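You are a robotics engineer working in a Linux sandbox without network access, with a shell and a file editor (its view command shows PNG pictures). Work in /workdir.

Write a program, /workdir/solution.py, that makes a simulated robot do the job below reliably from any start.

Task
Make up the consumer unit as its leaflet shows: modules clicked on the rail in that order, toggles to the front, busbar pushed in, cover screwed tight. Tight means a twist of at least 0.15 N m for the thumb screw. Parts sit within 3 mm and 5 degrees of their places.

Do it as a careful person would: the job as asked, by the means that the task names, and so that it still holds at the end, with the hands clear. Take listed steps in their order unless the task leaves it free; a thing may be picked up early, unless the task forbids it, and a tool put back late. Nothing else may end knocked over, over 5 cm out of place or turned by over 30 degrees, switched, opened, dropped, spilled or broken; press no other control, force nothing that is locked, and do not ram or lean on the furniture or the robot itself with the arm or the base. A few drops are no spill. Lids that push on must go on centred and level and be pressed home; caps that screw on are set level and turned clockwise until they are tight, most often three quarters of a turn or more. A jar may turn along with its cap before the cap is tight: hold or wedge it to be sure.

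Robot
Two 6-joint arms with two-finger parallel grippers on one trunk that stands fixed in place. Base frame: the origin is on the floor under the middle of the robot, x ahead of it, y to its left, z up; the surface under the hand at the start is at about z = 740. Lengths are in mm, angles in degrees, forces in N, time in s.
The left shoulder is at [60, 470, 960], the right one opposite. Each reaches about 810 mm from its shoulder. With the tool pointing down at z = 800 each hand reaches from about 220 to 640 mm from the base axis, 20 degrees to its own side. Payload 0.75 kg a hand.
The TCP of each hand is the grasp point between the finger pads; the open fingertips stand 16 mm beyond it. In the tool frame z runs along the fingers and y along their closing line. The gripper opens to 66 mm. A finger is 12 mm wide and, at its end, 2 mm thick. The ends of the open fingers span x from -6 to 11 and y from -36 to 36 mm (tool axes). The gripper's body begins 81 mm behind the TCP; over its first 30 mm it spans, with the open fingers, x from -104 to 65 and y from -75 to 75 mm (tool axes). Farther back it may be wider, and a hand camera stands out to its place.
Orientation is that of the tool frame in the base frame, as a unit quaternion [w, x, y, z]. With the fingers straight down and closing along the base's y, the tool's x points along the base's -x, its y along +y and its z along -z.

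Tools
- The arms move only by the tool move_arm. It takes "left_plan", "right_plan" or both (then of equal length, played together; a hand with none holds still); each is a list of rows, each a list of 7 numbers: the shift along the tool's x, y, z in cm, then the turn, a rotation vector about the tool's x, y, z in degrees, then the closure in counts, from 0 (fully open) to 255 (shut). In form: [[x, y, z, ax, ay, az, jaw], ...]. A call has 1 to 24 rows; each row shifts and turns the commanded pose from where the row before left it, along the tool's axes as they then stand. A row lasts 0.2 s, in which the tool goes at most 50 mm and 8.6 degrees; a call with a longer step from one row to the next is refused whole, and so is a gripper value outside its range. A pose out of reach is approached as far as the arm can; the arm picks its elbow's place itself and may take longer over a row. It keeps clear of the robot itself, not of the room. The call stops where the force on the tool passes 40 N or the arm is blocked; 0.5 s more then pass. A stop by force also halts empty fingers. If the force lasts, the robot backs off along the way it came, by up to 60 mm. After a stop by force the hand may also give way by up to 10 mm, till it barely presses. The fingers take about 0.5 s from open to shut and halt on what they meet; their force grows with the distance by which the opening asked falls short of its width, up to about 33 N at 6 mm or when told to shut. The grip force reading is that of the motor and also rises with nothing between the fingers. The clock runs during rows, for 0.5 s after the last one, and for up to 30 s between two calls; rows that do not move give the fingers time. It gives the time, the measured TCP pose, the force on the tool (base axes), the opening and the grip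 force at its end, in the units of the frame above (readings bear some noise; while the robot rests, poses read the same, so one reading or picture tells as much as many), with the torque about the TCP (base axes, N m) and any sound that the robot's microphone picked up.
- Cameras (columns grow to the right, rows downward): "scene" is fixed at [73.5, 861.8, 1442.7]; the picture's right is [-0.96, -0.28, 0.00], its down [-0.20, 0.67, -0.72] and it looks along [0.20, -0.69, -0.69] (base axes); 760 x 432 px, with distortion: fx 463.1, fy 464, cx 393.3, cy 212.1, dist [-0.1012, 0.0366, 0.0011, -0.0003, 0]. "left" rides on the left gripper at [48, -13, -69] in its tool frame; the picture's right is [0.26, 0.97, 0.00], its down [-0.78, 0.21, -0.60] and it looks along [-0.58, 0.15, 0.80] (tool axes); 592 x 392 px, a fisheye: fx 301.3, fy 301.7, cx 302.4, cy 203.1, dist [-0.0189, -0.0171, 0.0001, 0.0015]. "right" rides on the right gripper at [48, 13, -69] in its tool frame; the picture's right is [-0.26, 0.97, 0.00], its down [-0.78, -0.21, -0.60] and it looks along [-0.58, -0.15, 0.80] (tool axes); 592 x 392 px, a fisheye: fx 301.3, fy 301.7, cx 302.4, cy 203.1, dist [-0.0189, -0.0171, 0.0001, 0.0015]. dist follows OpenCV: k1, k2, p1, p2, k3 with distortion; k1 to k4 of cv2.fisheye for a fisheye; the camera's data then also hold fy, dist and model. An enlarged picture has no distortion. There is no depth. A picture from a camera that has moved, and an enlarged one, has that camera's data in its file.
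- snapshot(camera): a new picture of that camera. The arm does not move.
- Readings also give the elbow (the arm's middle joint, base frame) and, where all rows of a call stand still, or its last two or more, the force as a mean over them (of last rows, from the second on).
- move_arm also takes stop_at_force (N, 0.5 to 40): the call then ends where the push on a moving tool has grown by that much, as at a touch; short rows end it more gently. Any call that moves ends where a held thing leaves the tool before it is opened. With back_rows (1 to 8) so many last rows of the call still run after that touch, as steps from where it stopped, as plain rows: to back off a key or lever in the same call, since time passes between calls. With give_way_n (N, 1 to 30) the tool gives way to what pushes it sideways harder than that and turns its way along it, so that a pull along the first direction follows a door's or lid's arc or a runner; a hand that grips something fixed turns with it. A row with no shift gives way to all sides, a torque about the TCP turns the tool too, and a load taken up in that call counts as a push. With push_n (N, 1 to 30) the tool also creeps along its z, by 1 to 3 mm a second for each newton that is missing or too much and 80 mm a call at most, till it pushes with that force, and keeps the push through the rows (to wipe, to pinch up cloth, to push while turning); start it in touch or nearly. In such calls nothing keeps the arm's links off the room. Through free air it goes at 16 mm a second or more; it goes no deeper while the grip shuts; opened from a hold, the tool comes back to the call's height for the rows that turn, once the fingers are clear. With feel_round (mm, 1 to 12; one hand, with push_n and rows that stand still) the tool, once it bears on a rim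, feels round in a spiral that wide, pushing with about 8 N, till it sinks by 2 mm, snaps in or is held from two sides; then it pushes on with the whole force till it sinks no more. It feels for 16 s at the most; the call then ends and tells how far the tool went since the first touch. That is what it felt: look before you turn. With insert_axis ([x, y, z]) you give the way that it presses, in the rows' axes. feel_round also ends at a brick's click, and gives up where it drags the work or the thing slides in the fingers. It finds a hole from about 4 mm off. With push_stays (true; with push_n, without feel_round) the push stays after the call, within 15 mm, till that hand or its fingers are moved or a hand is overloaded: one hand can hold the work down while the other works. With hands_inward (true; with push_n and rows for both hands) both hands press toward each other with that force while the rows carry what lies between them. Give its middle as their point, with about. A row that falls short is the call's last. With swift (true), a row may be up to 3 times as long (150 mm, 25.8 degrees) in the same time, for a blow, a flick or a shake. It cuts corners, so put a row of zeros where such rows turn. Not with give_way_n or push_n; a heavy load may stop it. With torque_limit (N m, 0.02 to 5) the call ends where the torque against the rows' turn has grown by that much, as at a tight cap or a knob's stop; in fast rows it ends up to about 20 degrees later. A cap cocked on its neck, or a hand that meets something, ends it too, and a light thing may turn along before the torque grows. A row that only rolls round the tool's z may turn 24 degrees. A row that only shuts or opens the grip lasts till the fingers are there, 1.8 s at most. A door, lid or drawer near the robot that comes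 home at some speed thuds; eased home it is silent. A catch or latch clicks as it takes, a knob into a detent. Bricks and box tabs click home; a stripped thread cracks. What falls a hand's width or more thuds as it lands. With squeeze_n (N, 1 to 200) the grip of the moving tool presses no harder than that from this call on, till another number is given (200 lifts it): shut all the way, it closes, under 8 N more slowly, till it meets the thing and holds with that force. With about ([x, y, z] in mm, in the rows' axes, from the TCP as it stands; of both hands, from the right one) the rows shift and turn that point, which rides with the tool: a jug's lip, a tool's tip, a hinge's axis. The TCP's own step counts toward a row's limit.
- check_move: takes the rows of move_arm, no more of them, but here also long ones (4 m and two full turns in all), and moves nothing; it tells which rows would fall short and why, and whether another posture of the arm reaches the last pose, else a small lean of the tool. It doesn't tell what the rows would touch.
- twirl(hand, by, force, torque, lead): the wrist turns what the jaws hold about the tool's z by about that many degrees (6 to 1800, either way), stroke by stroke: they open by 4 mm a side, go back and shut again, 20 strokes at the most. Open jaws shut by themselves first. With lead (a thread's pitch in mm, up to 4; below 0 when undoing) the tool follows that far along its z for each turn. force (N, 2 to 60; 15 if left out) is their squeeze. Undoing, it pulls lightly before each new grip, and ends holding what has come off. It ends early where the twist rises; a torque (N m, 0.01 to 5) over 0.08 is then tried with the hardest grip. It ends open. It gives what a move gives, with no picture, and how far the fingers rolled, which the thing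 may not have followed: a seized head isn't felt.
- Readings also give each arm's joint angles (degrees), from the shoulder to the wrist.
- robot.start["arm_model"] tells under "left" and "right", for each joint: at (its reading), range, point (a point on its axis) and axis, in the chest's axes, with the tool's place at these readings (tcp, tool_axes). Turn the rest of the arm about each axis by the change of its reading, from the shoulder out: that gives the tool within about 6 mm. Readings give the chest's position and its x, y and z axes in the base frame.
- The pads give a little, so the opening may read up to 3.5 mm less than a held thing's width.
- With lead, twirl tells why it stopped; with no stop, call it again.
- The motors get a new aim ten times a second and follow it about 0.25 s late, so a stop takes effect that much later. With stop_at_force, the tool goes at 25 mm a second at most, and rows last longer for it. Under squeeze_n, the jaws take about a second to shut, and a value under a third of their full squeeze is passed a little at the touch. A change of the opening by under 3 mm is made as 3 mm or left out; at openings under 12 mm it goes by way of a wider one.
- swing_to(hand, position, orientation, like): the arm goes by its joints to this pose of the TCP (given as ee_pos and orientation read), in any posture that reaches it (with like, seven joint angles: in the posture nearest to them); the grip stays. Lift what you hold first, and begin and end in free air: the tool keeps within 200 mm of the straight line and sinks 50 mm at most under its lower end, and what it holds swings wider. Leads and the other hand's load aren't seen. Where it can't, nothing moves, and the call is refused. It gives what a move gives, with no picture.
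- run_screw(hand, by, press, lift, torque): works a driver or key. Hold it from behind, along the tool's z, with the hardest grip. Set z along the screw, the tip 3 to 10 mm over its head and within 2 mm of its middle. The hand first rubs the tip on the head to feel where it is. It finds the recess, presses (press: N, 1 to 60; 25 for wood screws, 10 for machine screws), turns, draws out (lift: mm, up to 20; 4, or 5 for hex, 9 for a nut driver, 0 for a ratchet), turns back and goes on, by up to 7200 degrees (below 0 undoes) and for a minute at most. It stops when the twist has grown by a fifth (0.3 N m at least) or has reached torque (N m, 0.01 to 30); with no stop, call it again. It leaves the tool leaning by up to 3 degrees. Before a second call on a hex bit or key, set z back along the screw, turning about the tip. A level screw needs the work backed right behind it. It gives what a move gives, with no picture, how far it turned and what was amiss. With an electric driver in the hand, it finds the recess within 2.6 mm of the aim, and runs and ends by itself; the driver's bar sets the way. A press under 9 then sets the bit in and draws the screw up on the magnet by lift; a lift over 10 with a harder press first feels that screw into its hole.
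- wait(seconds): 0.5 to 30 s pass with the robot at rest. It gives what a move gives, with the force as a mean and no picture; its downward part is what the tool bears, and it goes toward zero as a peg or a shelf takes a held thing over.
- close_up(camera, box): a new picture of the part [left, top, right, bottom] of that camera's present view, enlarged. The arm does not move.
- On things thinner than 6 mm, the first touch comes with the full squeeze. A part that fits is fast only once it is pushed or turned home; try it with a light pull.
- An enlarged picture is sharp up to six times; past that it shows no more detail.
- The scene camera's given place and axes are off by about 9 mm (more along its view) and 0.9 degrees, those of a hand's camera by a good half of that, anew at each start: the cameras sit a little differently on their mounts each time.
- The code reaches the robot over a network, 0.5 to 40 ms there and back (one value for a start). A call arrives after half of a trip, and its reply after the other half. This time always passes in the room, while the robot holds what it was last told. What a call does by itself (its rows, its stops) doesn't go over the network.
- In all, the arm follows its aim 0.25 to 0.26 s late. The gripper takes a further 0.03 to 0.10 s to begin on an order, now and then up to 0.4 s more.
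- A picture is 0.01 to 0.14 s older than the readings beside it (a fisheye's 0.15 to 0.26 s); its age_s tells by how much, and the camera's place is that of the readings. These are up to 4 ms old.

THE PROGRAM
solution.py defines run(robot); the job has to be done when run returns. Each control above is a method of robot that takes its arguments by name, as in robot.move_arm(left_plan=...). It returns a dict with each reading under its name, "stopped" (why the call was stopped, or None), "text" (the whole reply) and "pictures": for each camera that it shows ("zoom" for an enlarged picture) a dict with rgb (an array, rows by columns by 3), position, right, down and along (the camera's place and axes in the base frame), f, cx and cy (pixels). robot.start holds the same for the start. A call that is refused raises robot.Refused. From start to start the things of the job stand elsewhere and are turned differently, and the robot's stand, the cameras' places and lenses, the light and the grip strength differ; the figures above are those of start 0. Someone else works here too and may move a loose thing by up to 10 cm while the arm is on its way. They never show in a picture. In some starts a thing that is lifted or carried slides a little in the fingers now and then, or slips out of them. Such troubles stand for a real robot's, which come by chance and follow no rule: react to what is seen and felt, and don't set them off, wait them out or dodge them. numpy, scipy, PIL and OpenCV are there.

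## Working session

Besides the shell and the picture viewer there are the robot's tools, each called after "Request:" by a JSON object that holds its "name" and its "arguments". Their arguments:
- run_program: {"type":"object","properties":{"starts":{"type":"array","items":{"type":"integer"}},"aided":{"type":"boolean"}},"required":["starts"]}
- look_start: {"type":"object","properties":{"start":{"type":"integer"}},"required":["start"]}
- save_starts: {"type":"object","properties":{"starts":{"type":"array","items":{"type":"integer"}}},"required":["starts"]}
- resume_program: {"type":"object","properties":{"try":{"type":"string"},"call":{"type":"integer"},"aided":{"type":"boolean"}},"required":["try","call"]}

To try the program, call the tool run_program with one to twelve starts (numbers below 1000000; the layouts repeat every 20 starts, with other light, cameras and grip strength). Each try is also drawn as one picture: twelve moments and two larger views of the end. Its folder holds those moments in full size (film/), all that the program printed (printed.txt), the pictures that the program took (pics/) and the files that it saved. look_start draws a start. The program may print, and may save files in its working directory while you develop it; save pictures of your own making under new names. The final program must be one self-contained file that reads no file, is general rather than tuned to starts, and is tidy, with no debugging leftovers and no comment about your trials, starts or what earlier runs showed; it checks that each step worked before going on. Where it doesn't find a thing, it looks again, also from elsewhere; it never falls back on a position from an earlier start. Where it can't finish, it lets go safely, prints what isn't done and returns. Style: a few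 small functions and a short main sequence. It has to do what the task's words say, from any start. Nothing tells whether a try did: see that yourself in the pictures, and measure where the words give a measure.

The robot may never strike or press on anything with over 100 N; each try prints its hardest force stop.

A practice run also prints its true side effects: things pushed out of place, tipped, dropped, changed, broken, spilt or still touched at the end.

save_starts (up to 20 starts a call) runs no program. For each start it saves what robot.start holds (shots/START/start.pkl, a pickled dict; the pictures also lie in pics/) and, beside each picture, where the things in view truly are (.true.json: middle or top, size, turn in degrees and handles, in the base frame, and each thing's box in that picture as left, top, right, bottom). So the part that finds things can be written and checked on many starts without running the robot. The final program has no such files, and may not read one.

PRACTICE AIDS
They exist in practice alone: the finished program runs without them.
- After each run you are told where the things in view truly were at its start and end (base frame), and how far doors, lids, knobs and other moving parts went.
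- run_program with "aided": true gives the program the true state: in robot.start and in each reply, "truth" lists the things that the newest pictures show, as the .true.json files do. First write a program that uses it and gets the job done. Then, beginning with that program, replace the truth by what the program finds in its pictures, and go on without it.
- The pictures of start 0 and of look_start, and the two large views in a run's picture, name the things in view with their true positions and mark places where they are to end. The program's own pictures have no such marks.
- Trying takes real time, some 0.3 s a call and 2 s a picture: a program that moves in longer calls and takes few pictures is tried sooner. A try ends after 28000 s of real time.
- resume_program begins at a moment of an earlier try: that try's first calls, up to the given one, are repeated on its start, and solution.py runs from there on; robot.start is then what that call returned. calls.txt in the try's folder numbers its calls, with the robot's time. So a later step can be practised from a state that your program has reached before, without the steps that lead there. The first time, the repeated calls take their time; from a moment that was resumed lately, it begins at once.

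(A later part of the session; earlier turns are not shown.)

```bash
cd /workdir/src; cat detect.py parts.py
```

```text
from calib import *


# ---------------------------------------------------------------- finding things

class EdgeMaps:
    """The edges of several views, laid on level planes over a patch of the bench and sorted by bearing."""
    BINS, RIM = 12, 90

    def __init__(self, views, low, high, cell):
        self.low, self.cell, self.planes = np.array(low, float), cell, {}
        self.size = np.int32((high - self.low) / cell) + 1
        self.views = [(view, *self.outline(view)) for view in views]

    @staticmethod
    def outline(view):
        """The view's mask of what the hand leaves free, and rays to its edges and a step along them."""
        def rays(uv):
            return np.c_[(uv - view.centre) / view.f, np.ones(len(uv))] @ view.pose[:3, :3].T

        h, w = view.img.shape[:2]
        grid = np.stack(np.meshgrid(np.arange(4, w, 8), np.arange(4, h, 8)), -1)
        free = view.shows(view.pose[:3, 3] + 200 * rays(grid.reshape(-1, 2))).reshape(grid.shape[:2])
        free = cv2.resize(cv2.erode(np.float32(free), np.ones((3, 3))), (w, h))
        slope = np.stack([cv2.Sobel(view.img, cv2.CV_32F, 1 - k, k) / 4 for k in (0, 1)], -1)
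        slope = np.take_along_axis(slope, norm(slope, axis=3).argmax(2)[..., None, None], 2)[:, :, 0]
        v, u = np.nonzero(cv2.Canny(np.int16(1000 * slope[..., 0]), np.int16(1000 * slope[..., 1]), 35, 50, L2gradient=True) * (free > 0.5))
        size, along = norm(slope[v, u], axis=1), unit_vector(slope[v, u])[:, ::-1] * [1, -1]
        order = np.argsort(size)
        return free, rays(np.c_[u, v])[order], rays(np.c_[u, v] + along)[order], (size ** 2 / (size ** 2 + 0.08 ** 2))[order]

    def plane(self, z):
        """By bearing and cell, from 0 to 4: how well the views agree on an edge at this height."""
        if z not in self.planes:
            w, h = self.size + 2 * self.RIM
            origin = self.low - self.RIM * self.cell
            total, cover = np.zeros((self.BINS, h, w), np.float32), np.zeros((h, w), np.float32)
            for view, free, at, ahead, strength in self.views:
                eye = view.pose[:3, 3]
                a, b = ((eye + r * ((z - eye[2]) / r[:, 2:].clip(None, -0.2)) - [*origin, 0]) / self.cell for r in (at, ahead))
                ok = ((a[:, :2] > 0) & (a[:, :2] < [w - 1, h - 1])).all(1) & (at[:, 2] < -0.2)
                bearing = np.arctan2(*(b - a)[ok, 1::-1].T) / np.pi * self.BINS
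                marks = np.zeros_like(total)
                for k in np.floor(bearing), np.ceil(bearing):
                    marks[np.int32(k) % self.BINS, np.int32(a[ok, 1] + 0.5), np.int32(a[ok, 0] + 0.5)] = strength[ok]
                total += [cv2.dilate(m, np.ones((3, 3))) for m in marks]
                K = np.array([[view.f, 0, view.centre[0]], [0, view.f, view.centre[1]], [0, 0, 1]])
                H = K @ view.pose[:3, :3].T @ np.c_[np.eye(3, 2) * self.cell, [*origin, z] - eye]
                cover += cv2.warpPerspective(free, H, (int(w), int(h)), flags=cv2.WARP_INVERSE_MAP)
            total /= cover.clip(1)
            self.planes[z] = np.uint8((total - 0.6 * cv2.blur(total.mean(0), (5, 5))).clip(0, 0.8) * 5 + 0.5)
        return self.planes[z]

    def sweep(self, thing, level, tumbled=False):
        """The poses of the thing on a level, best first by the edges that they meet."""
        (w, h), shape = self.size, thing.shape
        best, which, poses = np.zeros((h, w), np.float32), np.zeros((h, w), int), []
        for rest in thing.attitudes(tumbled):
            rest = shift(*-apply(rest, thing.middle)[:2], level) @ rest
            P, D = apply(rest, shape.P), shape.D @ rest[:3, :3].T
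            seen = np.flatnonzero(shape.seen_from(apply(inv(rest), [0, 0, level + 350])) & (np.abs(D[:, 2]) < 0.75))
            bearings = unit_vector(D[seen, :2])
            share = np.cumsum(1 / (np.abs(bearings @ bearings.T) > 0.9).sum(1) ** tumbled)
            seen = seen[np.searchsorted(share, np.linspace(0, share[-1], 60))]
            planes = [self.plane(z) for z in 2 * self.cell * np.round(P[seen, 2] / (2 * self.cell))]
            for yaw in np.linspace(0, 360, 2 * int(1.6 * norm(P[seen, :2], axis=1).max() / self.cell + 6), endpoint=False):
                cells = np.int32(apply(turn(z=yaw), P[seen])[:, :2] / self.cell + self.RIM + 0.5)
                bins = np.int32(np.round((np.degrees(np.arctan2(D[seen, 1], D[seen, 0])) + yaw) / 180 * self.BINS)) % self.BINS
                total = np.zeros((h, w), np.uint8)
                for plane, k, (i, j) in zip(planes, bins, cells):
                    total += plane[k, j:j + h, i:i + w]
                better = total > best
                best[better], which[better] = total[better], len(poses)
                poses.append(turn(z=yaw) @ rest)
        rank = best + cv2.GaussianBlur(best, (0, 0), 1) / 240
        j, i = np.nonzero(rank == cv2.dilate(rank, np.ones((7, 7))))
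        order = np.argsort(-rank[j, i])[:400]
        return [shift(*(self.low + self.cell * np.array([i, j]))) @ poses[which[j, i]] for j, i in zip(j[order], i[order])]


def lookalikes(thing, T):
    """A pose and those that may be taken for it: turned half round and, for the busbar, rolled over or off by a tooth."""
    frames = [T @ shift(*thing.middle), shift(*apply(T, thing.middle))][:1 if T[2, 2] > 0.99 else 2]
    poses = [T, *(F @ turn(z=180) @ inv(F) @ T for F in frames)]
    if thing.name == 'busbar':
        poses += [T @ rolled(a) for a in (90, 180, 270)]
        poses = [G @ rolled(y=180 * (G[2, 2] < 0)) for G in poses if G[2, 1] > -0.7]
    return [G @ echo for G in poses for echo in (np.eye(4), *thing.echoes)]


def spot(view, thing, near):
    """The best fit of a large thing within 250 mm of a point, in a view whose pose is only roughly known."""
    poses = EdgeMaps([view], near[:2] - 250, near[:2] + 250, 3.0).sweep(thing, near[2])[:3]
    return max((best_fit(view, thing.shape, T, (5, 5, 10, 3, 3, 2), tries=8) for pose in poses for T in lookalikes(thing, pose)),
               key=lambda r: r[1])


def confirm(views, thing, T, others):
    """Fits the thing near T in the views that show it. Gives its pose, its score and, best first, each view with its own fit."""
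    hull = apply(T, thing.corners)
    views = sorted(views, key=lambda view: norm(view.pose[:2, 3] - T[:2, 3]) / 1000 - view.shows(hull).mean())[:3]
    sights = [(view, thing.shape) for view in views if view.shows(hull).mean() > 0.45]
    if not sights:
        return T, 0.0, []
    for _ in range(3):
        before, frame = T, shift(*apply(T, thing.middle))
        T, score = fit(sights, T, leeway(T, (3, 3, 2, 5, 5, 5), frame), (8, 5, 3), others)
        if score < 0.5 or norm(gap(before, T)[3:]) < 3:
            break
    fits = [fit([sight], T, leeway(T, (2, 2, 1, 0.5, 0.5, 1), frame), (4, 3), others) for sight in sights]
    fits = sorted(zip(fits, sights), key=lambda r: -r[0][1])
    scores = [score for (_, score), _ in fits]
    return T, (scores[0] + sum(scores)) / (len(scores) + 1), [(view, G) for (G, _), (view, _) in fits]


HUES = {'red': (2, -1, -1), 'yellow': (3, 2, -5), 'green': (-1, 2, -1), 'blue': (-1, 0, 1)}
SHADES = {'screw': (box_corners((-4, -4, 20), (4, 4, 24)), -2.0, -0.4),
          'busbar': ([(x, 0, 10) for x in range(-56, 57, 16)], -0.9, -0.15),
          'blank': ([(0, y, 62) for y in (-15, -5, 5, 15)] + [(0, y, 42) for y in (-34, 34)], -0.35, 1.0)}


def in_shade(view, thing, T, others):
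    """Whether a colourless thing at T shows as the grey that it should be, against the picture's white."""
    if thing.name not in SHADES:
        return True
    points, darkest, brightest = SHADES[thing.name]
    P = apply(T, points)[view.shows(apply(T, points), others)]
    if 2 * len(P) < len(points):
        return False
    shade = np.median(view.sample(view.project(P)[None])[0], 0) - np.percentile(view.img[::8, ::8], 99, (0, 1))
    return darkest < shade.mean() < brightest and np.ptp(shade) < 0.27


def name_of(view, thing, T, others):
    """What a thing of this shape at T is, if the view tells: modules go by their toggles' colours."""
    if thing.name not in (*HUES, 'black', 'blank'):
        return thing.name
    half, _, top = thing.corners[-1]
    xs = (half - 5) * unit_vector(apply(inv(T), view.pose[:3, 3]))[0] + np.array([-1.5, 0, 1.5])
    toggle = apply(T, list(product(xs, [-12.4, -11.4, -10.4, *[11.4, 12.4, 13.4] * (thing.name == 'blank')], [top - 4])))
    body = apply(T, list(product(xs, np.linspace(10, 21, 6), [NOSE_TOP - 2])))
    if not view.shows(np.r_[toggle, body], others).all():
        return None
    toggle, body = (view.sample(view.project(P)[None])[0] for P in (toggle, body))
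    tint = toggle.mean(0) - np.percentile(body, 85, axis=0)
    name_of.tint = tint  # dev
    hues = unit_vector(np.array(list(HUES.values()))) @ tint
    if hues.max() > 0.13 - 0.1 * min(tint.mean(), 0):
        return list(HUES)[hues.argmax()]
    return 'black' if tint.mean() < -0.4 else 'blank'


def voted_name(seen, thing, others):
    """The name that most of the views give, or else the first of them."""
    names = [name_of(view, thing, T, others) for view, T in seen if in_shade(view, thing, T, others)]
    return max(filter(None, names), key=names.count, default=None)


def hole_votes(views, blank, near, others):
    """How many more views tell that the blank has its terminal's hole at its front than at its back."""
    votes = 0
    for view in views:
        T, score = fit([(view, blank.shape)], near, leeway(near, (3, 3, 1, 0.5, 0.5, 1)), (8, 5, 3), others)
        slant = unit_vector(apply(inv(T), view.pose[:3, 3]))[1]
        P = apply(T, list(product((-7, -2, 2, 7), [np.sign(slant) * 41], (21, 23, 25))))
        if score > 0.8 and abs(slant) > 0.27 and view.shows(P, others).all():
            contrast = view.sample(view.project(P)[None]).reshape(4, -1).mean(1) @ [0.5, -0.5, -0.5, 0.5]
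            votes += np.sign(slant) * (int(contrast < 0.01) - int(contrast > 0.07))
    return votes


def bore_offset(view, T):
    """How far a post's dark bore lies from the middle of the cover's hole at about T; zero where it does not show clearly."""
    grid = np.array(list(product(np.arange(-3.6, 3.7, 0.2), repeat=2)))
    round_ = np.array([(np.cos(a), np.sin(a)) for a in np.radians(np.arange(0, 360, 10))])

    def rims(middles, r, z):
        outer, inner = (apply(T, np.insert(middles[:, None] + (r + d) * round_, 2, z, axis=2)) for d in (0.25, -0.25))
        return (view.sample(view.project(outer)) - view.sample(view.project(inner))).mean(2)

    hole, eye = grid[rims(grid, 4.6, 0).clip(-0.1, 0.15).sum(1).argmax()], apply(inv(T), view.pose[:3, 3])
    showing = norm(grid[:, None] + 2.7 * round_ + 4 * eye[:2] / eye[2], axis=2) < 4.2
    scores = ((rims(hole + grid, 2.7, -4).clip(-0.1, 0.3) - 0.03) * showing).sum(1)
    bore_offset.note = hole, grid[scores.argmax()], scores.max()  # dev
    return grid[scores.argmax()] * (scores.max() > 3.2)


def overlaps(thing, T, others):
    """Whether the thing at T would stand in the room of one of the others."""
    core = apply(T, thing.middle + np.r_[0.6 * (thing.corners - thing.middle), [[0, 0, 0]]])
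    return any(((P > other.corners[0] - 1) & (P < other.corners[-1] + 1)).all(1).any()
               for other in others for P in [apply(inv(other.pose), core)])


def rested(thing, T, board):
    """The pose with the thing set level if it nearly is, and set on the board or the table if it nearly is."""
    def ground(P):
        return board.pose[2, 3] - BOARD_HEIGHT * (np.abs(apply(inv(board.pose), P)) > board.corners[-1] + 3)[..., :2].any(-1)

    middle, P = shift(*apply(T, thing.middle)), apply(T, thing.shape.P)
    height = (P[:, 2] - ground(P)).min()
    for rest in *thing.rests, *thing.stands:
        up = (T @ inv(rest))[:3, 2]
        if up[2] > np.cos(np.radians(20 if thing.name == 'screw' else 5)):
            T = middle @ swing(up, [0, 0, 1]) @ inv(middle) @ T
            height = (T @ inv(rest))[2, 3] - ground(middle[:3, 3])
    return shift(z=-height * (height < 8)) @ T
from vis import *


# ---------------------------------------------------------------- the kit's parts
# Each has its origin under its middle, x along the rail to the right, y to the back, z up.

RAIL_Y, RAIL_TOP, WALL_TOP, RIB_TOP, POST_TOP = 15.0, 20.0, 21.8, 30.0, 60.0
POST_X, POST_Y = 85.0, -72.0
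FOOT, SHOULDER, NOSE_TOP, NOSE = 5.5, 43.6, 63.3, 22.4
PITCH, SEAT_Z, TABLE, BOARD_HEIGHT, STAND_X = 18.0, 14.0, 740.0, 9.0, 172.0
COVER_TOP, HANDLE_X, HANDLE_Y, HANDLE_TOP = 41.3, 117.2, 3.0, 57.4


def unit_shape():
    s = Shape()
    s.rect(-125, 125, -95, 95, WALL_TOP, 0.7, 5)
    s.rect(-121.3, 121.3, -91.3, 91.3, WALL_TOP, -0.7, 5)
    s.solid(-125, 125, -95, 95, 0, 4)
    s.solid(-105, 105, RAIL_Y - 17.3, RAIL_Y + 17.3, RAIL_TOP - 2, RAIL_TOP)
    for a in -1, 1:
        s.solid(a * 125, a * 121.3, -95, 95, 0, WALL_TOP)
        s.solid(-125, 125, a * 95, a * 91.3, 0, WALL_TOP)
        s.solid(a * POST_X - 5, a * POST_X + 5, POST_Y - 5, POST_Y + 5, 0, POST_TOP)
        s.ring(a * POST_X, POST_Y, POST_TOP, 6.9, 0.7)
        s.ring(a * POST_X, POST_Y, POST_TOP, 2.6, -1)
        s.block(a * 100.1, a * 103.9, RAIL_Y - 22.3, RAIL_Y + 22.3, RAIL_TOP, 32.9)
        s.path([(-100, RAIL_Y + a * 17.3, RAIL_TOP), (100, RAIL_Y + a * 17.3, RAIL_TOP)], 0, 4)
        s.solid(a * 15, a * 95, 71, 81, 0, 20)
    for x in range(-90, 91, 20):
        s.rect(x - 6, x + 6, RAIL_Y - 2.5, RAIL_Y + 2.5, RAIL_TOP, -1, 2)
    for x in -35, 50:
        s.block(x - 3.5, x + 3.5, -75.8, -27.4, 4, RIB_TOP, 0.5, 4)
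    return s


@lru_cache
def module_shape(poles, plain=False):
    s, w = Shape(), poles * PITCH / 2 - 0.3
    s.block(-w, w, -41, 41, FOOT, SHOULDER)
    s.block(-w, w, -NOSE, NOSE, SHOULDER, NOSE_TOP)
    for a in -1, 1:
        s.solid(-w, w, a * 18.2, a * 41, 0, FOOT)
        s.path([(-w, a * 41, 0), (w, a * 41, 0)])
        for x in -w, w:
            s.path([(x, a * 41, FOOT), (x, a * 41, 0), (x, a * 18.2, 0), (x, a * 18.2, FOOT), (x, 0, FOOT)])
    if not plain:
        for x, y in product(PITCH * (np.arange(poles) - (poles - 1) / 2), (-32.2, 32.2)):
            s.ring(x, y, SHOULDER + 0.1, 4.1, -1)
        s.rect(1 - w, w - 1, -20.4, 8.4, NOSE_TOP, -1, 2)
        s.block(2.4 - w, w - 2.4, -15.2, -7.6, NOSE_TOP, 72, 0, 2)
    return s


def busbar_shape():
    s = Shape()
    s.solid(-65, 65, -6.9, 6.9, 0, 13.6)
    s.rect(-64.6, 64.6, -6.6, 6.6, 14, 0, 2)
    s.rect(-65, 65, -6.9, 6.9, 0.3, 0, 4)
    for x, y in product((-64.9, 64.9), (-6.8, 6.8)):
        s.path([(x, y, 0), (x, y, 14)])
    for x in PITCH * np.arange(-3, 4):
        s.path([(x + 2, 7, 7.3), (x + 2, 16.7, 7.3), (x - 2, 16.7, 7.3), (x - 2, 7, 7.3)], 0, 1.2)
    return s


def cover_shape():
    s = Shape()
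    s.rect(-125, 125, -95, 95, COVER_TOP, 0.5, 5)
    s.rect(-125, 125, -95, 95, 0, 0, 8)
    s.rect(-100.7, 100.7, -9.2, 39.1, COVER_TOP, 0, 5)
    s.rect(-54.7, 54.7, -66.7, -53.3, COVER_TOP, -1, 3)
    s.solid(-125, 125, -95, -9.2, 0, COVER_TOP)
    s.solid(-125, 125, 39.1, 95, 0, COVER_TOP)
    for a in -1, 1:
        s.solid(a * 100.7, a * 125, -95, 95, 0, COVER_TOP)
        s.ring(a * POST_X, POST_Y, COVER_TOP, 4.6, -1)
        s.block(a * (HANDLE_X - 5), a * (HANDLE_X + 5), HANDLE_Y - 21, HANDLE_Y + 21, COVER_TOP, HANDLE_TOP, -0.5)
    return s


@lru_cache
def screw_shape():
    s = Shape()
    for r, z0, z1 in (2, 0, 12), (6.5, 12, 16), (11.45, 16, 27):
        s.cylinder(r, z0, z1)
    for r, z in (6.5, 12), (11.35, 16), (11.35, 26.9), (10.4, 28):
        s.ring(0, 0, z, r, 0, int(3 * r))
    return s


def finger_shape(width):
    """Both fingers in the tool's frame."""
    s = Shape()
    for a in -1, 1:
        def at(x, y, z):
            return x, a * (width / 2 + y), z
        s.path([at(16.2, 4.7, -30), at(7.35, 0, 16.4)], 0, 2.3)
        s.path([at(7.35, 0, 16.4), at(-2.35, -0.15, 16.1)], 0, 0.9)
        s.path([at(-2.35, -0.15, 16.1), at(-18.85, 4.33, -30)], 0, 2.3)
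        s.path([at(7.35, 1.5, 16.4), at(16.5, 21.9, -30)], 0, 2.3)
        s.path([at(1.1, 1.7, -1.5), at(6.6, 4.7, -30)], 0, 2.8)
    return s


def finger_blocker(width):
    s = Shape()
    for a in -1, 1:
        for up in range(6, 79, 6):
            s.solid(-3 - 0.36 * up, 8 + 0.2 * up, a * width / 2, a * (width / 2 + 2 + 0.45 * up), 16.5 - up, 22.5 - up)
    return s


@lru_cache
def hand_points(width):
    """Points on the fingers, and in their rail, the camera, its bracket and the wrist, in the tool's frame."""
    up = np.array([0, 5, 12, 25, 40, 60])
    fingers = [np.c_[x, a * (width / 2 + y), 16.4 - up]
               for a in (-1, 1) for x in (-2.5 - 0.36 * up, 7.5 + 0.2 * up) for y in (0 * up, 2 + 0.45 * up)]
    body = [product((-25, 0, 25), np.linspace(-78, 78, 7), (-81, -103)), product((44, 67), (-27, 0, 27), (-68, -100)),
            product((-52, -78, -104), (-26, 0, 26), [-104]), product([-118], (-26, 0, 26), (-120, -145)),
            product((-38, 0, 38), (-36, 36), range(-110, -241, -26))]
    return np.vstack([*fingers, *map(list, body)])


def board_shape():
    """The kit's board, with its top at z = 0, its two racks and its block for the screws."""
    s = Shape()
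    s.rect(-420, 420, -150, 150, 0, 0, 8)
    s.solid(-420, 420, -150, 150, -BOARD_HEIGHT, 0)
    s.solid(163, 412, 40, 110, 0, 14)
    s.solid(163, 367, -95, -25, 0, 14)
    s.block(60, 143, 100, 130, 0, 14)
    return s


Grasp = namedtuple('Grasp', 'pose span opening cost final')


def grasps(tip, along, lean, span, opening, cost=0.0, final=False):
    """The two grasps, one for each side of the camera, that have the fingertips at tip and the
    fingers' flats along a bearing, with the hand leaning that way."""
    return [Grasp(shift(*tip) @ turn(z=along) @ turn(y=lean) @ down((0, 0, 0), yaw) @ shift(-2.5, 0, -16.4),
                  span, opening, cost, final) for yaw in (180, 0)]


class Thing:
    """A part with the ways to grip it, its last known pose, and the poses in which it is found: its
    rests on the board and, besides these, its stands. Its twins are the motions that change nothing,
    its echoes those that change little."""

    def __init__(self, name, shape, grasps=(), rests=(np.eye(4),), stands=(), twins=(np.eye(4),), echoes=()):
        self.name, self.shape, self.grasps, self.pose, self.lost = name, shape, grasps, None, True
        self.rests, self.stands, self.twins, self.echoes = rests, stands, np.array(twins), echoes
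        self.corners = box_corners(shape.P.min(0), shape.P.max(0))
        self.middle = self.corners.mean(0)
        self.size = norm(self.corners[-1] - self.middle)
        self.uses = defaultdict(int)            # by hand and grasp
        self.let_go_at = None                   # its pose when it last left a hand

    def attitudes(self, tumbled):
        """Poses in which it is sought: at rest or, after a fall, leaning or lying on something else."""
        small = self.size < 62
        if not tumbled:
            return [*self.rests, *self.stands] if small else self.rests[:1]
        slopes, lifts = (range(0, 106, 15), (-4, 10)) if small else ((0, 12), (0, 12, 24, 36))
        turns = [turn(slope * np.cos(a), slope * np.sin(a)) @ rest for rest in self.rests[:2 - small] for slope in slopes
                 for a in np.linspace(0, 2 * np.pi, int(24 * np.sin(np.radians(slope))) or 1, endpoint=False)]
        return [shift(z=lift - apply(T, self.shape.P)[:, 2].min()) @ T for T in turns for lift in lifts]


def module(name):
    poles = 2 if name in ('red', 'black') else 1
    w, ways = poles * PITCH / 2 - 0.3, []
    ways += grasps((3.5, 0, 49), 0, 0, 2 * NOSE, 62, 0, True)[:1] + grasps((0, 0, 48), 0, 0, 2 * NOSE, 62)[1:]
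    for lean, z, cost in (22, 49, 1), (42, 50.5, 1.5), (55, 51, 2), (68, 52, 2), (90, 57.5, 5), (112, 59.5, 8):
        for side in -1, 1:
            x = side * (max(w - 12, -2) if lean > 80 else -2)
            ways += grasps((x, 0, z), 0, side * lean, 2 * NOSE, 62, cost)
    for lean in 0, -22, 22, -45, 45:
        ways += grasps((0, 0, 40), 90, lean, 2 * w, 2 * w + 15, 3 + abs(lean) / 20)
    rests = [np.eye(4), shift(z=w) @ turn(y=90), shift(z=w) @ turn(y=-90)]
    return Thing(name, module_shape(poles, name == 'blank'), ways, rests)


def rolled(x=0.0, y=0.0):
    """A turn of the busbar about the middle of its body."""
    return shift(z=7) @ turn(x, y) @ shift(z=-7)


def busbar():
    """It is gripped by its body from above as it lies or, to roll it over, across three of its teeth."""
    ways = [g for lean, x, opening in product((0, -20, 20, -38, 38), (-9, 9), (42, 19))
            for g in grasps((x, 0, 6.5), 0, lean, 13.5, opening, abs(lean) / 5 + 3 * (opening < 40), abs(lean) < 30)]
    ways += [g._replace(pose=rolled(a) @ g.pose, final=False) for a in (-90, 180) for g in ways if g.pose[0, 3] > 0]
    ways += [g._replace(pose=rolled(y=a) @ g.pose) for a in (0, 180) for lean, y, z in ((38, 11.8, 5.8), (52, 11, 6.7))
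             for g in grasps((0, y, z), 90, lean, 40, 48, 4)]
    return Thing('busbar', busbar_shape(), ways, [rolled(a) for a in (0, 90, 180)], echoes=[shift(-PITCH), shift(PITCH)])


def cover():
    ways = [g for side in (-1, 1) for z, opening, cost in ((2.5, 30, 0), (5, 17, 3))
            for g in grasps((side * HANDLE_X, HANDLE_Y, COVER_TOP + z), side * 90, 0, 11.5, opening, cost, True)]
    return Thing('cover', cover_shape(), ways)


def screw():
    ways = [g for lean, x, z in [(0, 0, 18), (15, -1, 18), (30, -1.5, 18.5), (45, -2, 19.5), (60, -3, 20.5), (90, -4, 22),
                                 (120, -3, 23.5), (135, -2, 24.5), (150, -1.5, 25), (180, 0, 25)]
            for g in grasps((x, 0, z), 0, lean, 22.6, 36, min(lean, 90) / 15, lean < 65)]
    ways = [g._replace(final=g.final and g.pose[2, 0] > -0.3) for g in ways]        # else the camera would not see the post
    ways += [g._replace(pose=turn(z=90) @ shift(z=22) @ turn(x=90) @ g.pose) for g in grasps((0, 0, 7), 0, 0, 13.5, 26, 9)]
    rests = [shift(z=11.5) @ turn(y=-90), shift(z=28) @ turn(y=180)]
    return Thing('screw', screw_shape(), ways, rests, [shift(z=2)], [turn(z=a) for a in range(0, 360, 15)])
```

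```bash
cd /workdir/src; cat arm.py vis.py
```

```text
from parts import *


# ---------------------------------------------------------------- the arms

class Trouble(Exception):
    """A step that did not work."""


class Chain:
    """The six turning joints of an arm, from the robot's arm model."""
    JOINTS = [0, 1, 3, 4, 5, 6]
    LOW, HIGH = np.array([[-120, -60, 22, -120, 8, -171], [120, 66, 170, 120, 122, 171]])
    CRANK = 11.24           # degrees by which the upper arm is cranked at the elbow

    def __init__(self, start, hand):
        model = start['arm_model'][hand]
        chest = shift(*start['chest position'])
        chest[:3, :3] = np.transpose(start['chest axes'])
        self.home = np.array(model['at'])[self.JOINTS]
        self.points = apply(chest, np.array(model['point'])[self.JOINTS])
        self.axes = unit_vector(np.array(model['axis'])[self.JOINTS] @ chest[:3, :3].T)
        tool = shift(*model['tcp'])
        tool[:3, :3] = Rotation.from_matrix(np.transpose(model['tool_axes'])).as_matrix()
        self.tool = chest @ tool

    def forward(self, q):
        """The tool's pose, and its gap per degree of each joint."""
        T, points, axes = np.eye(4), [], []
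        for point, axis, angle in zip(self.points, self.axes, q - self.home):
            points.append(apply(T, point))
            axes.append(T[:3, :3] @ axis)
            step = turn(*(axis * angle))
            step[:3, 3] = point - step[:3, :3] @ point
            T = T @ step
        T = T @ self.tool
        return T, np.c_[np.radians(np.cross(axes, T[:3, 3] - np.array(points))), axes].T

    def solve(self, T, q):
        """Joint angles near q that put the tool at T, or None."""
        q, scale = np.array(q, float), np.array([1, 1, 1, 3, 3, 3])
        for _ in range(25):
            at, J = self.forward(q)
            miss, J = gap(at, T) * scale, J * scale[:, None]
            if norm(miss) < 0.01:
                return q
            step = np.linalg.solve(J.T @ J + 1e-3 * np.eye(6), J.T @ miss)
            q += step * min(1, 35 / np.abs(step).max())
        return None

    def postures(self, T):
        """The elbow-up joint angles for a stack of tool poses; NaN where there are none in range."""
        shoulder, elbow, wrist = self.points[[1, 2, 4]]
        upper, fore = norm(elbow - shoulder), norm(wrist - elbow)
        w = T[..., :3, 3] - norm(self.tool[:3, 3] - wrist) * T[..., :3, 2] - shoulder
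        bearing = np.arctan2(w[..., 1], w[..., 0])
        bend = np.arccos(np.clip(((w ** 2).sum(-1) - upper ** 2 - fore ** 2) / (2 * upper * fore), -1, 1))
        lean = np.arccos(w[..., 2] / norm(w, axis=-1)) - np.arctan2(fore * np.sin(bend), upper + fore * np.cos(bend))
        M = Rotation.from_euler('yz', np.c_[np.ravel(lean + bend), np.ravel(bearing)]).inv().as_matrix()
        M = M.reshape(*bend.shape, 3, 3) @ T[..., :3, :3]
        hand = self.axes[0, 2]
        q = np.degrees(np.stack([hand * bearing, lean, bend, hand * np.arctan2(M[..., 1, 2], M[..., 0, 2]),
                                 np.arccos(M[..., 2, 2].clip(-1, 1)), hand * np.arctan2(M[..., 2, 1], -M[..., 2, 0])], -1))
        q += [0, -self.CRANK, self.CRANK, 0, 0, 0]
        return np.where(((q > self.LOW) & (q < self.HIGH)).all(-1, keepdims=True), q, np.nan)


class Arm:
    """One arm with its hand and camera. Poses are true ones, as far as calibration tells."""
    PLAY = np.array([0.05, 0.08, 0.1, 0.05, 0.06, 0.05])      # degrees by which a link trails its motor
    STIFFNESS = np.array([2.5, 3.2, 8.8, 1.0, 2.4, 0.2])      # N m per degree

    def __init__(self, robot, hand):
        self.robot, self.hand = robot, hand
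        self.chain = Chain(robot.start, hand)
        self.q, self.lead, self.side = self.chain.home.copy(), np.zeros(6), np.zeros(6)
        self.offset, self.flange = np.zeros(6), np.eye(4)
        self.sightings = []                      # of the unit, for calibration: the joints, and its pose in the tool's frame
        self.read_mount = inv(self.chain.tool) @ camera_pose(robot.start['pictures'][hand])
        self.mount = self.read_mount
        self.jaw, self.reply, self.sounds = 0, robot.start, ''
        self.load, self.grasp = None, None       # the thing held, and its pose in the tool's frame
        self.span, self.opening = 0, 66          # its width, and an opening that lets go of it

    def reading(self, name):
        return self.reply[f'{self.hand}_{name}']

    @property
    def width(self):
        return self.reading('grip_width')

    @property
    def clicked(self):
        """Whether more latches have been heard to take than to let go."""
        return self.sounds.count('snap') > self.sounds.count('pop')

    @property
    def pose(self):
        return self.pose_at(self.q - self.PLAY * self.side)

    def pose_at(self, q):
        return self.chain.forward(q + self.offset)[0] @ self.flange

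    def postures(self, T):
        return self.chain.postures(T @ inv(self.flange)) - self.offset

    def joints_for(self, T, near=None):
        q = self.postures(T) if near is None else near
        q = None if np.isnan(q[0]) else self.chain.solve(T @ inv(self.flange), q + self.offset)
        return None if q is None else q - self.offset

    def call(self, tool, **arguments):
        """Runs one of the robot's tools and notes where the joints have got to."""
        self.reply = getattr(self.robot, tool)(**arguments)
        self.sounds += self.reply.get('heard') or ''
        T, (w, *v) = shift(*self.reading('ee_pos')), self.reading('orientation')
        T[:3, :3] = Rotation.from_quat([*v, w]).as_matrix()
        before, self.q = self.q, self.chain.solve(T, np.array(self.reading('joint angles'))[Chain.JOINTS])
        self.side = np.clip(self.side + (self.q - before) / self.PLAY, -1, 1)
        self.lead = self.lead - (self.q - before)

    def command(self, joints):
        """Commands a run of joint angles as rows of move_arm."""
        rows, at = [], self.chain.forward(self.q + self.lead)[0]
        for q in joints:
            goal = self.chain.forward(q)[0]
            step = gap(at, goal)
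            for left in range(int(max(norm(step[:3]) / 48, norm(step[3:]) / 8.3)) + 1, 0, -1):
                then = nudge(at, gap(at, goal) / left)
                rows.append([*map(float, (inv(at) @ then)[:3, 3] / 10), *map(float, rotvec(inv(at) @ then)), self.jaw])
                at = then
        self.lead = joints[-1] - self.q
        for first in range(0, len(rows), 24):
            self.call('move_arm', **{self.hand + '_plan': rows[first:first + 24]})
            if self.reply['stopped']:
                self.lead = np.zeros(6)
                raise Trouble(f'the {self.hand} arm was stopped: {self.reply["stopped"]}')

    def band(self, q):
        """The least and the most by which a command can lead a joint that friction still holds."""
        reach = norm(self.chain.forward(q)[0][:2, 3] - self.chain.points[0, :2])
        friction = np.array([0.06, 0.25 + 0.0017 * reach, 0.22, 0.06, 0.06, 0.06])
        sag = np.array([0, 0.6 - 0.003 * reach, 0, 0, 0, 0])
        return sag - friction, sag + friction

    def strain(self, q, force):
        """The degrees by which each command has to lead for the tool to press with the force."""
        return np.asarray(force) @ self.chain.forward(q)[1][:3] / np.radians(1000) / self.STIFFNESS

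    def press(self, T, force):
        """Presses with a force on what holds the tool at or near T."""
        q = self.joints_for(T, self.q)
        aim, (low, high) = q + self.strain(q, force), self.band(q)
        self.command(np.linspace(self.q + self.lead, aim + np.where(aim > self.q, high, low), 4)[[1, 2, 3, 3]])

    def let_up(self):
        """Stops bearing on what the tool touches."""
        self.command([self.q + np.mean(self.band(self.q), 0)] * 2)

    def follow(self, joints, force=None):
        """Takes the links through a run of joint angles, leading each joint by its friction and by the force
        with which the tool is to bear on something. Through free air, it learns from what the joints fall short."""
        at, aim, way, commands, before = self.q - self.PLAY * self.side, self.q + self.lead, np.zeros(6), [], self.q
        strain = 0 if force is None else self.strain(joints[-1], force)
        for q in *joints, joints[-1]:
            low, high = self.band(q) + q + strain + np.outer([-1, 1], self.PLAY)
            step = np.sign(q - at) * (np.abs(q - at) > 0.04)
            aim = np.select([step > 0, step < 0], [high, low], np.clip(aim, low, high))
            at, way = np.where(step, q, at), np.where(step, step, way)
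            commands.append(aim)
        self.command(commands)
        if force is None:
            low, high = self.band(self.q)
            moved = (way != 0) & (np.abs(self.q - before) > 0.04)
            self.lead = np.clip(self.lead + 0.55 * moved * (np.where(way > 0, high, low) - self.lead), low, high)

    def raised(self, T, floor):
        """T, lifted if need be so that the hand and its load are above the floor, and drawn in if that is out of reach."""
        points = hand_points(66) if self.load is None else np.r_[hand_points(66), apply(self.grasp, self.load.corners)]
        inward = unit_vector((self.chain.points[0] - T[:3, 3])[:2])
        poses = np.array([shift(*inward * d, max(0, floor - apply(T, points)[:, 2].min())) @ T for d in range(0, 40, 4)])
        return poses[np.isfinite(self.postures(poses)[:, 0]).argmax()]

    def withdrawn(self, T, floor):
        """T, drawn up along the fingers' flats till the hand is above the floor."""
        return drawn_up(T, (self.raised(T, floor) - T)[2, 3])

    def route(self, poses, step, floor):
        """Joint angles along straight lines through the poses, eased at both ends of each and slowed where the arm is stretched.
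        All but the first and the last line keep above the floor. A load turns about its middle, clear of the robot's stand."""
        q, at, joints = self.q, self.pose, []
        for i, T in enumerate(poses):
            if i < len(poses) - 1 and norm(gap(at, T)) < 0.5:
                continue
            goal = self.joints_for(T)
            if goal is None:
                raise Trouble(f'a place is out of the {self.hand} arm\'s reach')
            start, turns = q, np.abs(goal - q).max() * (norm(gap(at, T)[3:]) > 8)
            n = int(max(norm(T[:3, 3] - at[:3, 3]) / step, turns / 6.5)) + 1
            n += min(n - 1, 2)
            pace = np.cumsum(np.minimum(np.minimum(np.arange(1, n + 1), np.arange(n, 0, -1)), 3.0))
            for share in pace / pace[-1]:
                then = nudge(at, gap(at, T) * share)
                if turns:
                    then[:3, :3] = self.pose_at(start + (goal - start) * share)[:3, :3]
                if turns and self.load:
                    hub = apply(self.grasp, self.load.middle)
                    then[:3, 3] += apply(at, hub) * (1 - share) + apply(T, hub) * share - apply(then, hub)
                    then[0, 3] += np.clip(STAND_X + 15 - apply(then @ self.grasp, self.load.corners)[:, 0].min(), 0, 250 * share * (1 - share))
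                before, q = q, self.joints_for(self.raised(then, floor) if 0 < i < len(poses) - 1 else then, q)
                if q is None:
                    raise Trouble(f'the way is out of the {self.hand} arm\'s reach')
                joints += list(np.linspace(before, q, int(10 * abs(q[2] / before[2] - 1)) + 2)[1:])
            at = T
        return joints

    def go(self, *poses, step=35, floor=0, force=None):
        self.follow(self.route(poses, step, floor), force)

    def travel(self, T, floor):
        """Goes up, across above the floor, and down to T."""
        self.go(self.raised(self.pose, floor), self.raised(T, floor), T, floor=floor)

    def settle(self, T, within=0.6, tries=4):
        """Corrects the pose till the tool is that near to T."""
        for _ in range(tries):
            if norm(gap(self.pose, T) * [1, 1, 0.5, 1, 1, 0.7]) < within:
                break
            self.go(T)

    def grip(self, width, at_once=True):
        """Sets the opening, now or with the next move; 0 shuts the fingers on what is between them."""
        self.jaw = int(np.interp(width, [0, 21.9, 42.9, 65.9], [255, 170, 90, 0]))
        if at_once:
            self.command([self.q + self.lead] * 3)

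    def roll(self, degrees, **options):
        """Turns the last joint alone, clockwise as seen along the fingers. Gives the twist at the end."""
        n = int(abs(degrees) / 24) + 1
        rows = [[0, 0, 0, 0, 0, float(degrees) / n, self.jaw]] * n + [[0, 0, 0, 0, 0, 0, self.jaw]] * 2
        self.lead[5] += degrees * (self.chain.axes[5] @ self.chain.tool[:3, 2])
        self.call('move_arm', **{self.hand + '_plan': rows}, **options)
        if self.reply['stopped']:
            self.lead = np.zeros(6)
        return -self.pose[:3, 2] @ self.reading('ft_torque')

    def picture(self, box):
        reply = self.robot.close_up(camera=self.hand, box=box)
        self.sounds += reply.get('heard') or ''
        pic = reply['pictures']['zoom']
        self.q = self.chain.solve(camera_pose(pic) @ inv(self.read_mount), self.q)
        return View(pic, self.pose @ self.mount, [(finger_blocker(self.width), self.pose)])

    def look(self, points, margin=15):
        """A picture of the part of the camera's view that holds the points."""
        P = apply(inv(self.pose @ self.mount), points)
        r = np.hypot(P[:, :1], P[:, 1:2]) + 1e-6
        uv = np.clip(P[:, :2] / r * np.arctan2(r, P[:, 2:]) * 300 + [302, 203], [70, 0], [530, 392])
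        low, high = uv.min(0) - margin, uv.max(0) + margin
        half = np.maximum(high - low, 0.8 * (high - low).max().clip(220)) / 2
        middle = np.clip((low + high) / 2, half, [592, 392] - half)
        return self.picture([int(v) for v in np.clip([*(middle - half), *(middle + half)], 0, [592, 392] * 2)])


def drawn_up(T, height):
    """The tool's pose after a rise that keeps the fingers' flats in their planes."""
    way = [0, 0, 1] - T[2, 1] * T[:3, 1]
    return shift(*way / max(way[2], 0.3) * height) @ T


def camera_pose(pic):
    T = shift(*pic['position'])
    T[:3, :3] = Rotation.from_matrix(np.c_[pic['right'], pic['down'], pic['along']]).as_matrix()
    return T
from geo import *


# ---------------------------------------------------------------- pictures and edge fits

class View:
    """An enlarged picture, its camera's pose, and the (shape, pose) pairs that may hide things."""

    def __init__(self, pic, pose, blockers=()):
        self.rgb = np.asarray(pic['rgb'])
        self.img = cv2.GaussianBlur(np.log(self.rgb.astype(np.float32) + 25), (0, 0), 0.8)
        self.f, self.centre = pic['f'], np.array([pic['cx'], pic['cy']])
        self.pose, self.blockers = pose, list(blockers)

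    def project(self, P):
        P = (P - self.pose[:3, 3]) @ self.pose[:3, :3]
        return P[..., :2] / np.maximum(P[..., 2:], 1e-3) * self.f + self.centre

    def inside(self, uv):
        return ((uv > 3) & (uv < np.array(self.rgb.shape[1::-1]) - 4)).all(-1)

    def sample(self, uv):
        return cv2.remap(self.img, uv.astype(np.float32), None, cv2.INTER_LINEAR, borderMode=cv2.BORDER_REPLICATE)

    def shows(self, P, others=()):
        """Which of the points are in the picture and not hidden."""
        ok = self.inside(self.project(P))
        for shape, T in [*self.blockers, *others]:
            back = inv(T)
            ok[ok] = ~shape.hides(apply(back, P[ok]), apply(back, self.pose[:3, 3]), 0.6)
        return ok


class Shape:
    """Edge samples and solid boxes of a thing. Loops run anticlockwise as seen; their tone tells
    whether the inside is darker (-1), brighter (+1), either (0), or by which colour it differs.
    Samples on a round face carry its normal and count only where they lie on the outline."""

    def __init__(self):
        self.P, self.D, self.N, self.tone = np.zeros((4, 0, 3))
        self.boxes = np.zeros((0, 2, 3))

    def add(self, P, D, tone, normal=0.0):
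        self.P = np.r_[self.P, P]
        self.D = np.r_[self.D, np.broadcast_to(D, P.shape)]
        self.N = np.r_[self.N, np.broadcast_to(normal, P.shape)]
        self.tone = np.r_[self.tone, np.broadcast_to(tone if np.ndim(tone) else np.array([0.5, 0.5, 1]) * tone, P.shape)]

    def path(self, points, tone=0, step=2.5, normal=0.0):
        points = np.array(points, float)
            n = max(1, int(norm(b - a) / step))
            self.add(a + np.outer((np.arange(n) + 1) / (n + 1), b - a), unit_vector(b - a), tone, normal)

    def rect(self, x0, x1, y0, y1, z, tone=0, step=2.5):
        self.path([(x0, y0, z), (x1, y0, z), (x1, y1, z), (x0, y1, z), (x0, y0, z)], tone, step)

    def ring(self, x, y, z, r, tone=0, n=12):
        a = np.arange(n) * 2 * np.pi / n
        self.add(np.c_[x + r * np.cos(a), y + r * np.sin(a), z + 0 * a], np.c_[-np.sin(a), np.cos(a), 0 * a], tone)

    def solid(self, x0, x1, y0, y1, z0, z1):
        self.boxes = np.r_[self.boxes, [np.sort([[x0, y0, z0], [x1, y1, z1]], axis=0)]]

    def block(self, x0, x1, y0, y1, z0, z1, tone=0, step=2.5):
        """A solid box with its top and upright edges."""
        self.solid(x0, x1, y0, y1, z0, z1)
        self.rect(*sorted([x0, x1]), *sorted([y0, y1]), z1, tone, step)
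        for x in x0, x1:
            for y in y0, y1:
                self.path([(x, y, z0), (x, y, z1)], 0, step)

    def cylinder(self, r, z0, z1, step=1.5):
        for a in np.radians(np.arange(0, 360, 15)):
            x, y = r * np.cos(a), r * np.sin(a)
            self.path([(x, y, z0), (x, y, z1)], 0, step, np.array([x, y, 0]) / r)
            if x > 0.01 and y > 0.01:
                self.solid(-0.95 * x, 0.95 * x, -0.95 * y, 0.95 * y, z0, z1)

    def join(self, other, offset):
        """Takes in another shape that has been fixed to this one at an offset."""
        self.add(other.P + offset, other.D, other.tone, other.N)
        self.boxes = np.r_[self.boxes, other.boxes + offset]
        buried = ((self.P[:, None] > self.boxes[:, 0] + 0.2) & (self.P[:, None] < self.boxes[:, 1] - 0.2)).all(2).any(1)
        self.P, self.D, self.N, self.tone = (a[~buried] for a in (self.P, self.D, self.N, self.tone))

    def solids(self):
        """The same shape without its edges."""
        bare = Shape()
        bare.boxes = self.boxes
        return bare

    def hides(self, P, eye, grow):
        """Which points lie behind one of the boxes, as seen from the eye."""
        ray = (eye - P)[:, None] + 1e-9
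        a, b = (self.boxes[:, 0] - grow - P[:, None]) / ray, (self.boxes[:, 1] + grow - P[:, None]) / ray
        near, far = np.minimum(a, b).max(2), np.maximum(a, b).min(2)
        return ((near < far) & (far > 0) & (near < 1)).any(1)

    def seen_from(self, eye):
        """Which samples face the eye."""
        on_outline = np.abs((self.N * unit_vector(eye - self.P)).sum(1)) < 0.14
        return on_outline & ~self.hides(self.P, eye, -0.15)


def visible(view, shape, T, others):
    """Which samples of the shape at T the view shows."""
    ok = shape.seen_from(apply(inv(T), view.pose[:3, 3]))
    ok[ok] = view.shows(apply(T, shape.P[ok]), others)
    return ok


def edge_marks(view, shape, T, others, reach):
    """For each visible sample: its place on the shape, the edge's normal in the picture, and the
    places along that normal and the strengths of the three best edges within reach pixels."""
    ok = visible(view, shape, T, others)
    uv = view.project(apply(T, shape.P))
    along = view.project(apply(T, shape.P + 0.5 * shape.D)) - uv
    length = norm(along, axis=1)
    ok &= length > 0.25 * np.median(length)
    if not ok.any():
        return np.zeros((0, 3)), np.zeros((0, 2)), np.zeros((0, 3)), np.zeros((0, 3))
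    uv, along, tone = uv[ok], along[ok] / length[ok, None], shape.tone[ok, None]
    normal = np.c_[along[:, 1], -along[:, 0]]
    steps = np.arange(-reach - 2, reach + 3)
    line = uv[:, None] + steps[:, None] * normal[:, None]
    profile = sum(view.sample(line + s * along[:, None]) for s in (-2, 0, 2)) / 3
    slope = profile[:, 2:] - profile[:, :-2]
    size = norm(slope, axis=2)
    left, mid, right = size[:, :-2], size[:, 1:-1], size[:, 2:]
    strength = ((mid >= left) & (mid > right)) * mid ** 2 / (mid ** 2 + 0.06 ** 2) * (0.7 + np.minimum(mid, 0.3))
    strength = strength * np.where((slope[:, 1:-1] * tone).sum(2) < 0, 1 - np.abs(tone).max(2), 1)
    place = steps[2:-2] + 0.5 * (left - right) / np.minimum(left - 2 * mid + right, -1e-6)
    best = np.argsort(-strength / (1 + (steps[2:-2] / (2 * reach)) ** 2), axis=1)[:, :3]
    place = np.take_along_axis(place, best, 1) + (uv * normal).sum(1, keepdims=True)
    return shape.P[ok], normal, place, np.take_along_axis(strength, best, 1)


def edge_rows(view, T, marks, sigma):
    """Soft matches of samples to their edges: miss in pixels, weight, and pixels per gap of T."""
    P, normal, place, strength = marks
    P = apply(T, P)
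    now = (view.project(P) * normal).sum(1)
    miss = place - now[:, None]
    w = strength * np.exp(-0.5 * np.minimum((miss / sigma) ** 2, 60))
    total = w.sum(1)
    slope = np.stack([(view.project(P + 0.05 * e) * normal).sum(1) - now for e in np.eye(3)], 1) / 0.05
    return np.c_[(w * miss).sum(1) / (total + 1e-12), total / (total + 0.25),
                 slope, np.radians(np.cross(P - T[:3, 3], slope))]


def leeway(T, spread, frame=None):
    """The gaps of T that go with a spread in mm and degrees along and about a frame's axes, as columns."""
    frame = shift(*T[:3, 3]) if frame is None else frame
    A = np.kron(np.eye(2), frame[:3, :3])
    A[:3, 3:] = np.radians(np.cross(frame[:3, :3].T, T[:3, 3] - frame[:3, 3])).T
    return A * spread


def fit(sights, T, loose, reaches=(10, 5, 3), others=(), anchor=None):
    """Refines a pose T on the edges in (view, shape) pairs. It is drawn toward the anchor, the
    less the more leeway it has. Gives the pose and the share of edges found."""
    anchor = T if anchor is None else anchor
    stiff = np.linalg.inv(loose @ loose.T)

    def rows(sigma):
        return np.vstack([edge_rows(view, T, m, sigma) for (view, _), m in zip(sights, marks)])

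    for reach in reaches:
        marks = [edge_marks(view, shape, T, others, reach) for view, shape in sights]
        if sum(len(m[0]) for m in marks) < 15:
            return T, 0.0
        for sigma in np.geomspace(0.6 * reach, max(0.7, 0.2 * reach), 4):
            r = rows(sigma)
            weighed = r[:, 2:].T * r[:, 1] / (1.5 * sigma) ** 2 * min(1, 400 / reach / len(r))
            T = nudge(T, np.linalg.solve(weighed @ r[:, 2:] + stiff, weighed @ r[:, 0] + stiff @ gap(T, anchor)))
    return T, rows(0.9)[:, 1].mean() / 0.8 - 0.004 * gap(T, anchor) @ stiff @ gap(T, anchor)


def best_fit(view, shape, T, spread, frame=None, tries=12, others=()):
    """The best of several fits that start round T; a clearly good one ends the search. A fit
    gains nothing by hiding the shape."""
    loose, best, expected = leeway(T, spread, frame), (T, 0.0), visible(view, shape, T, others).sum()
    for i, step in enumerate(np.random.default_rng(0).normal(size=(tries, 6)) @ loose.T):
        found, score = fit([(view, shape)], nudge(T, 0.8 * step * (i > 0)), loose, (20, 10, 5, 3), others, T)
        score *= min(1, visible(view, shape, found, others).sum() / (0.8 * expected + 1))
        best = max(best, (found, score), key=lambda r: r[1])
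        if best[1] > 0.88:
            break
    return best
```

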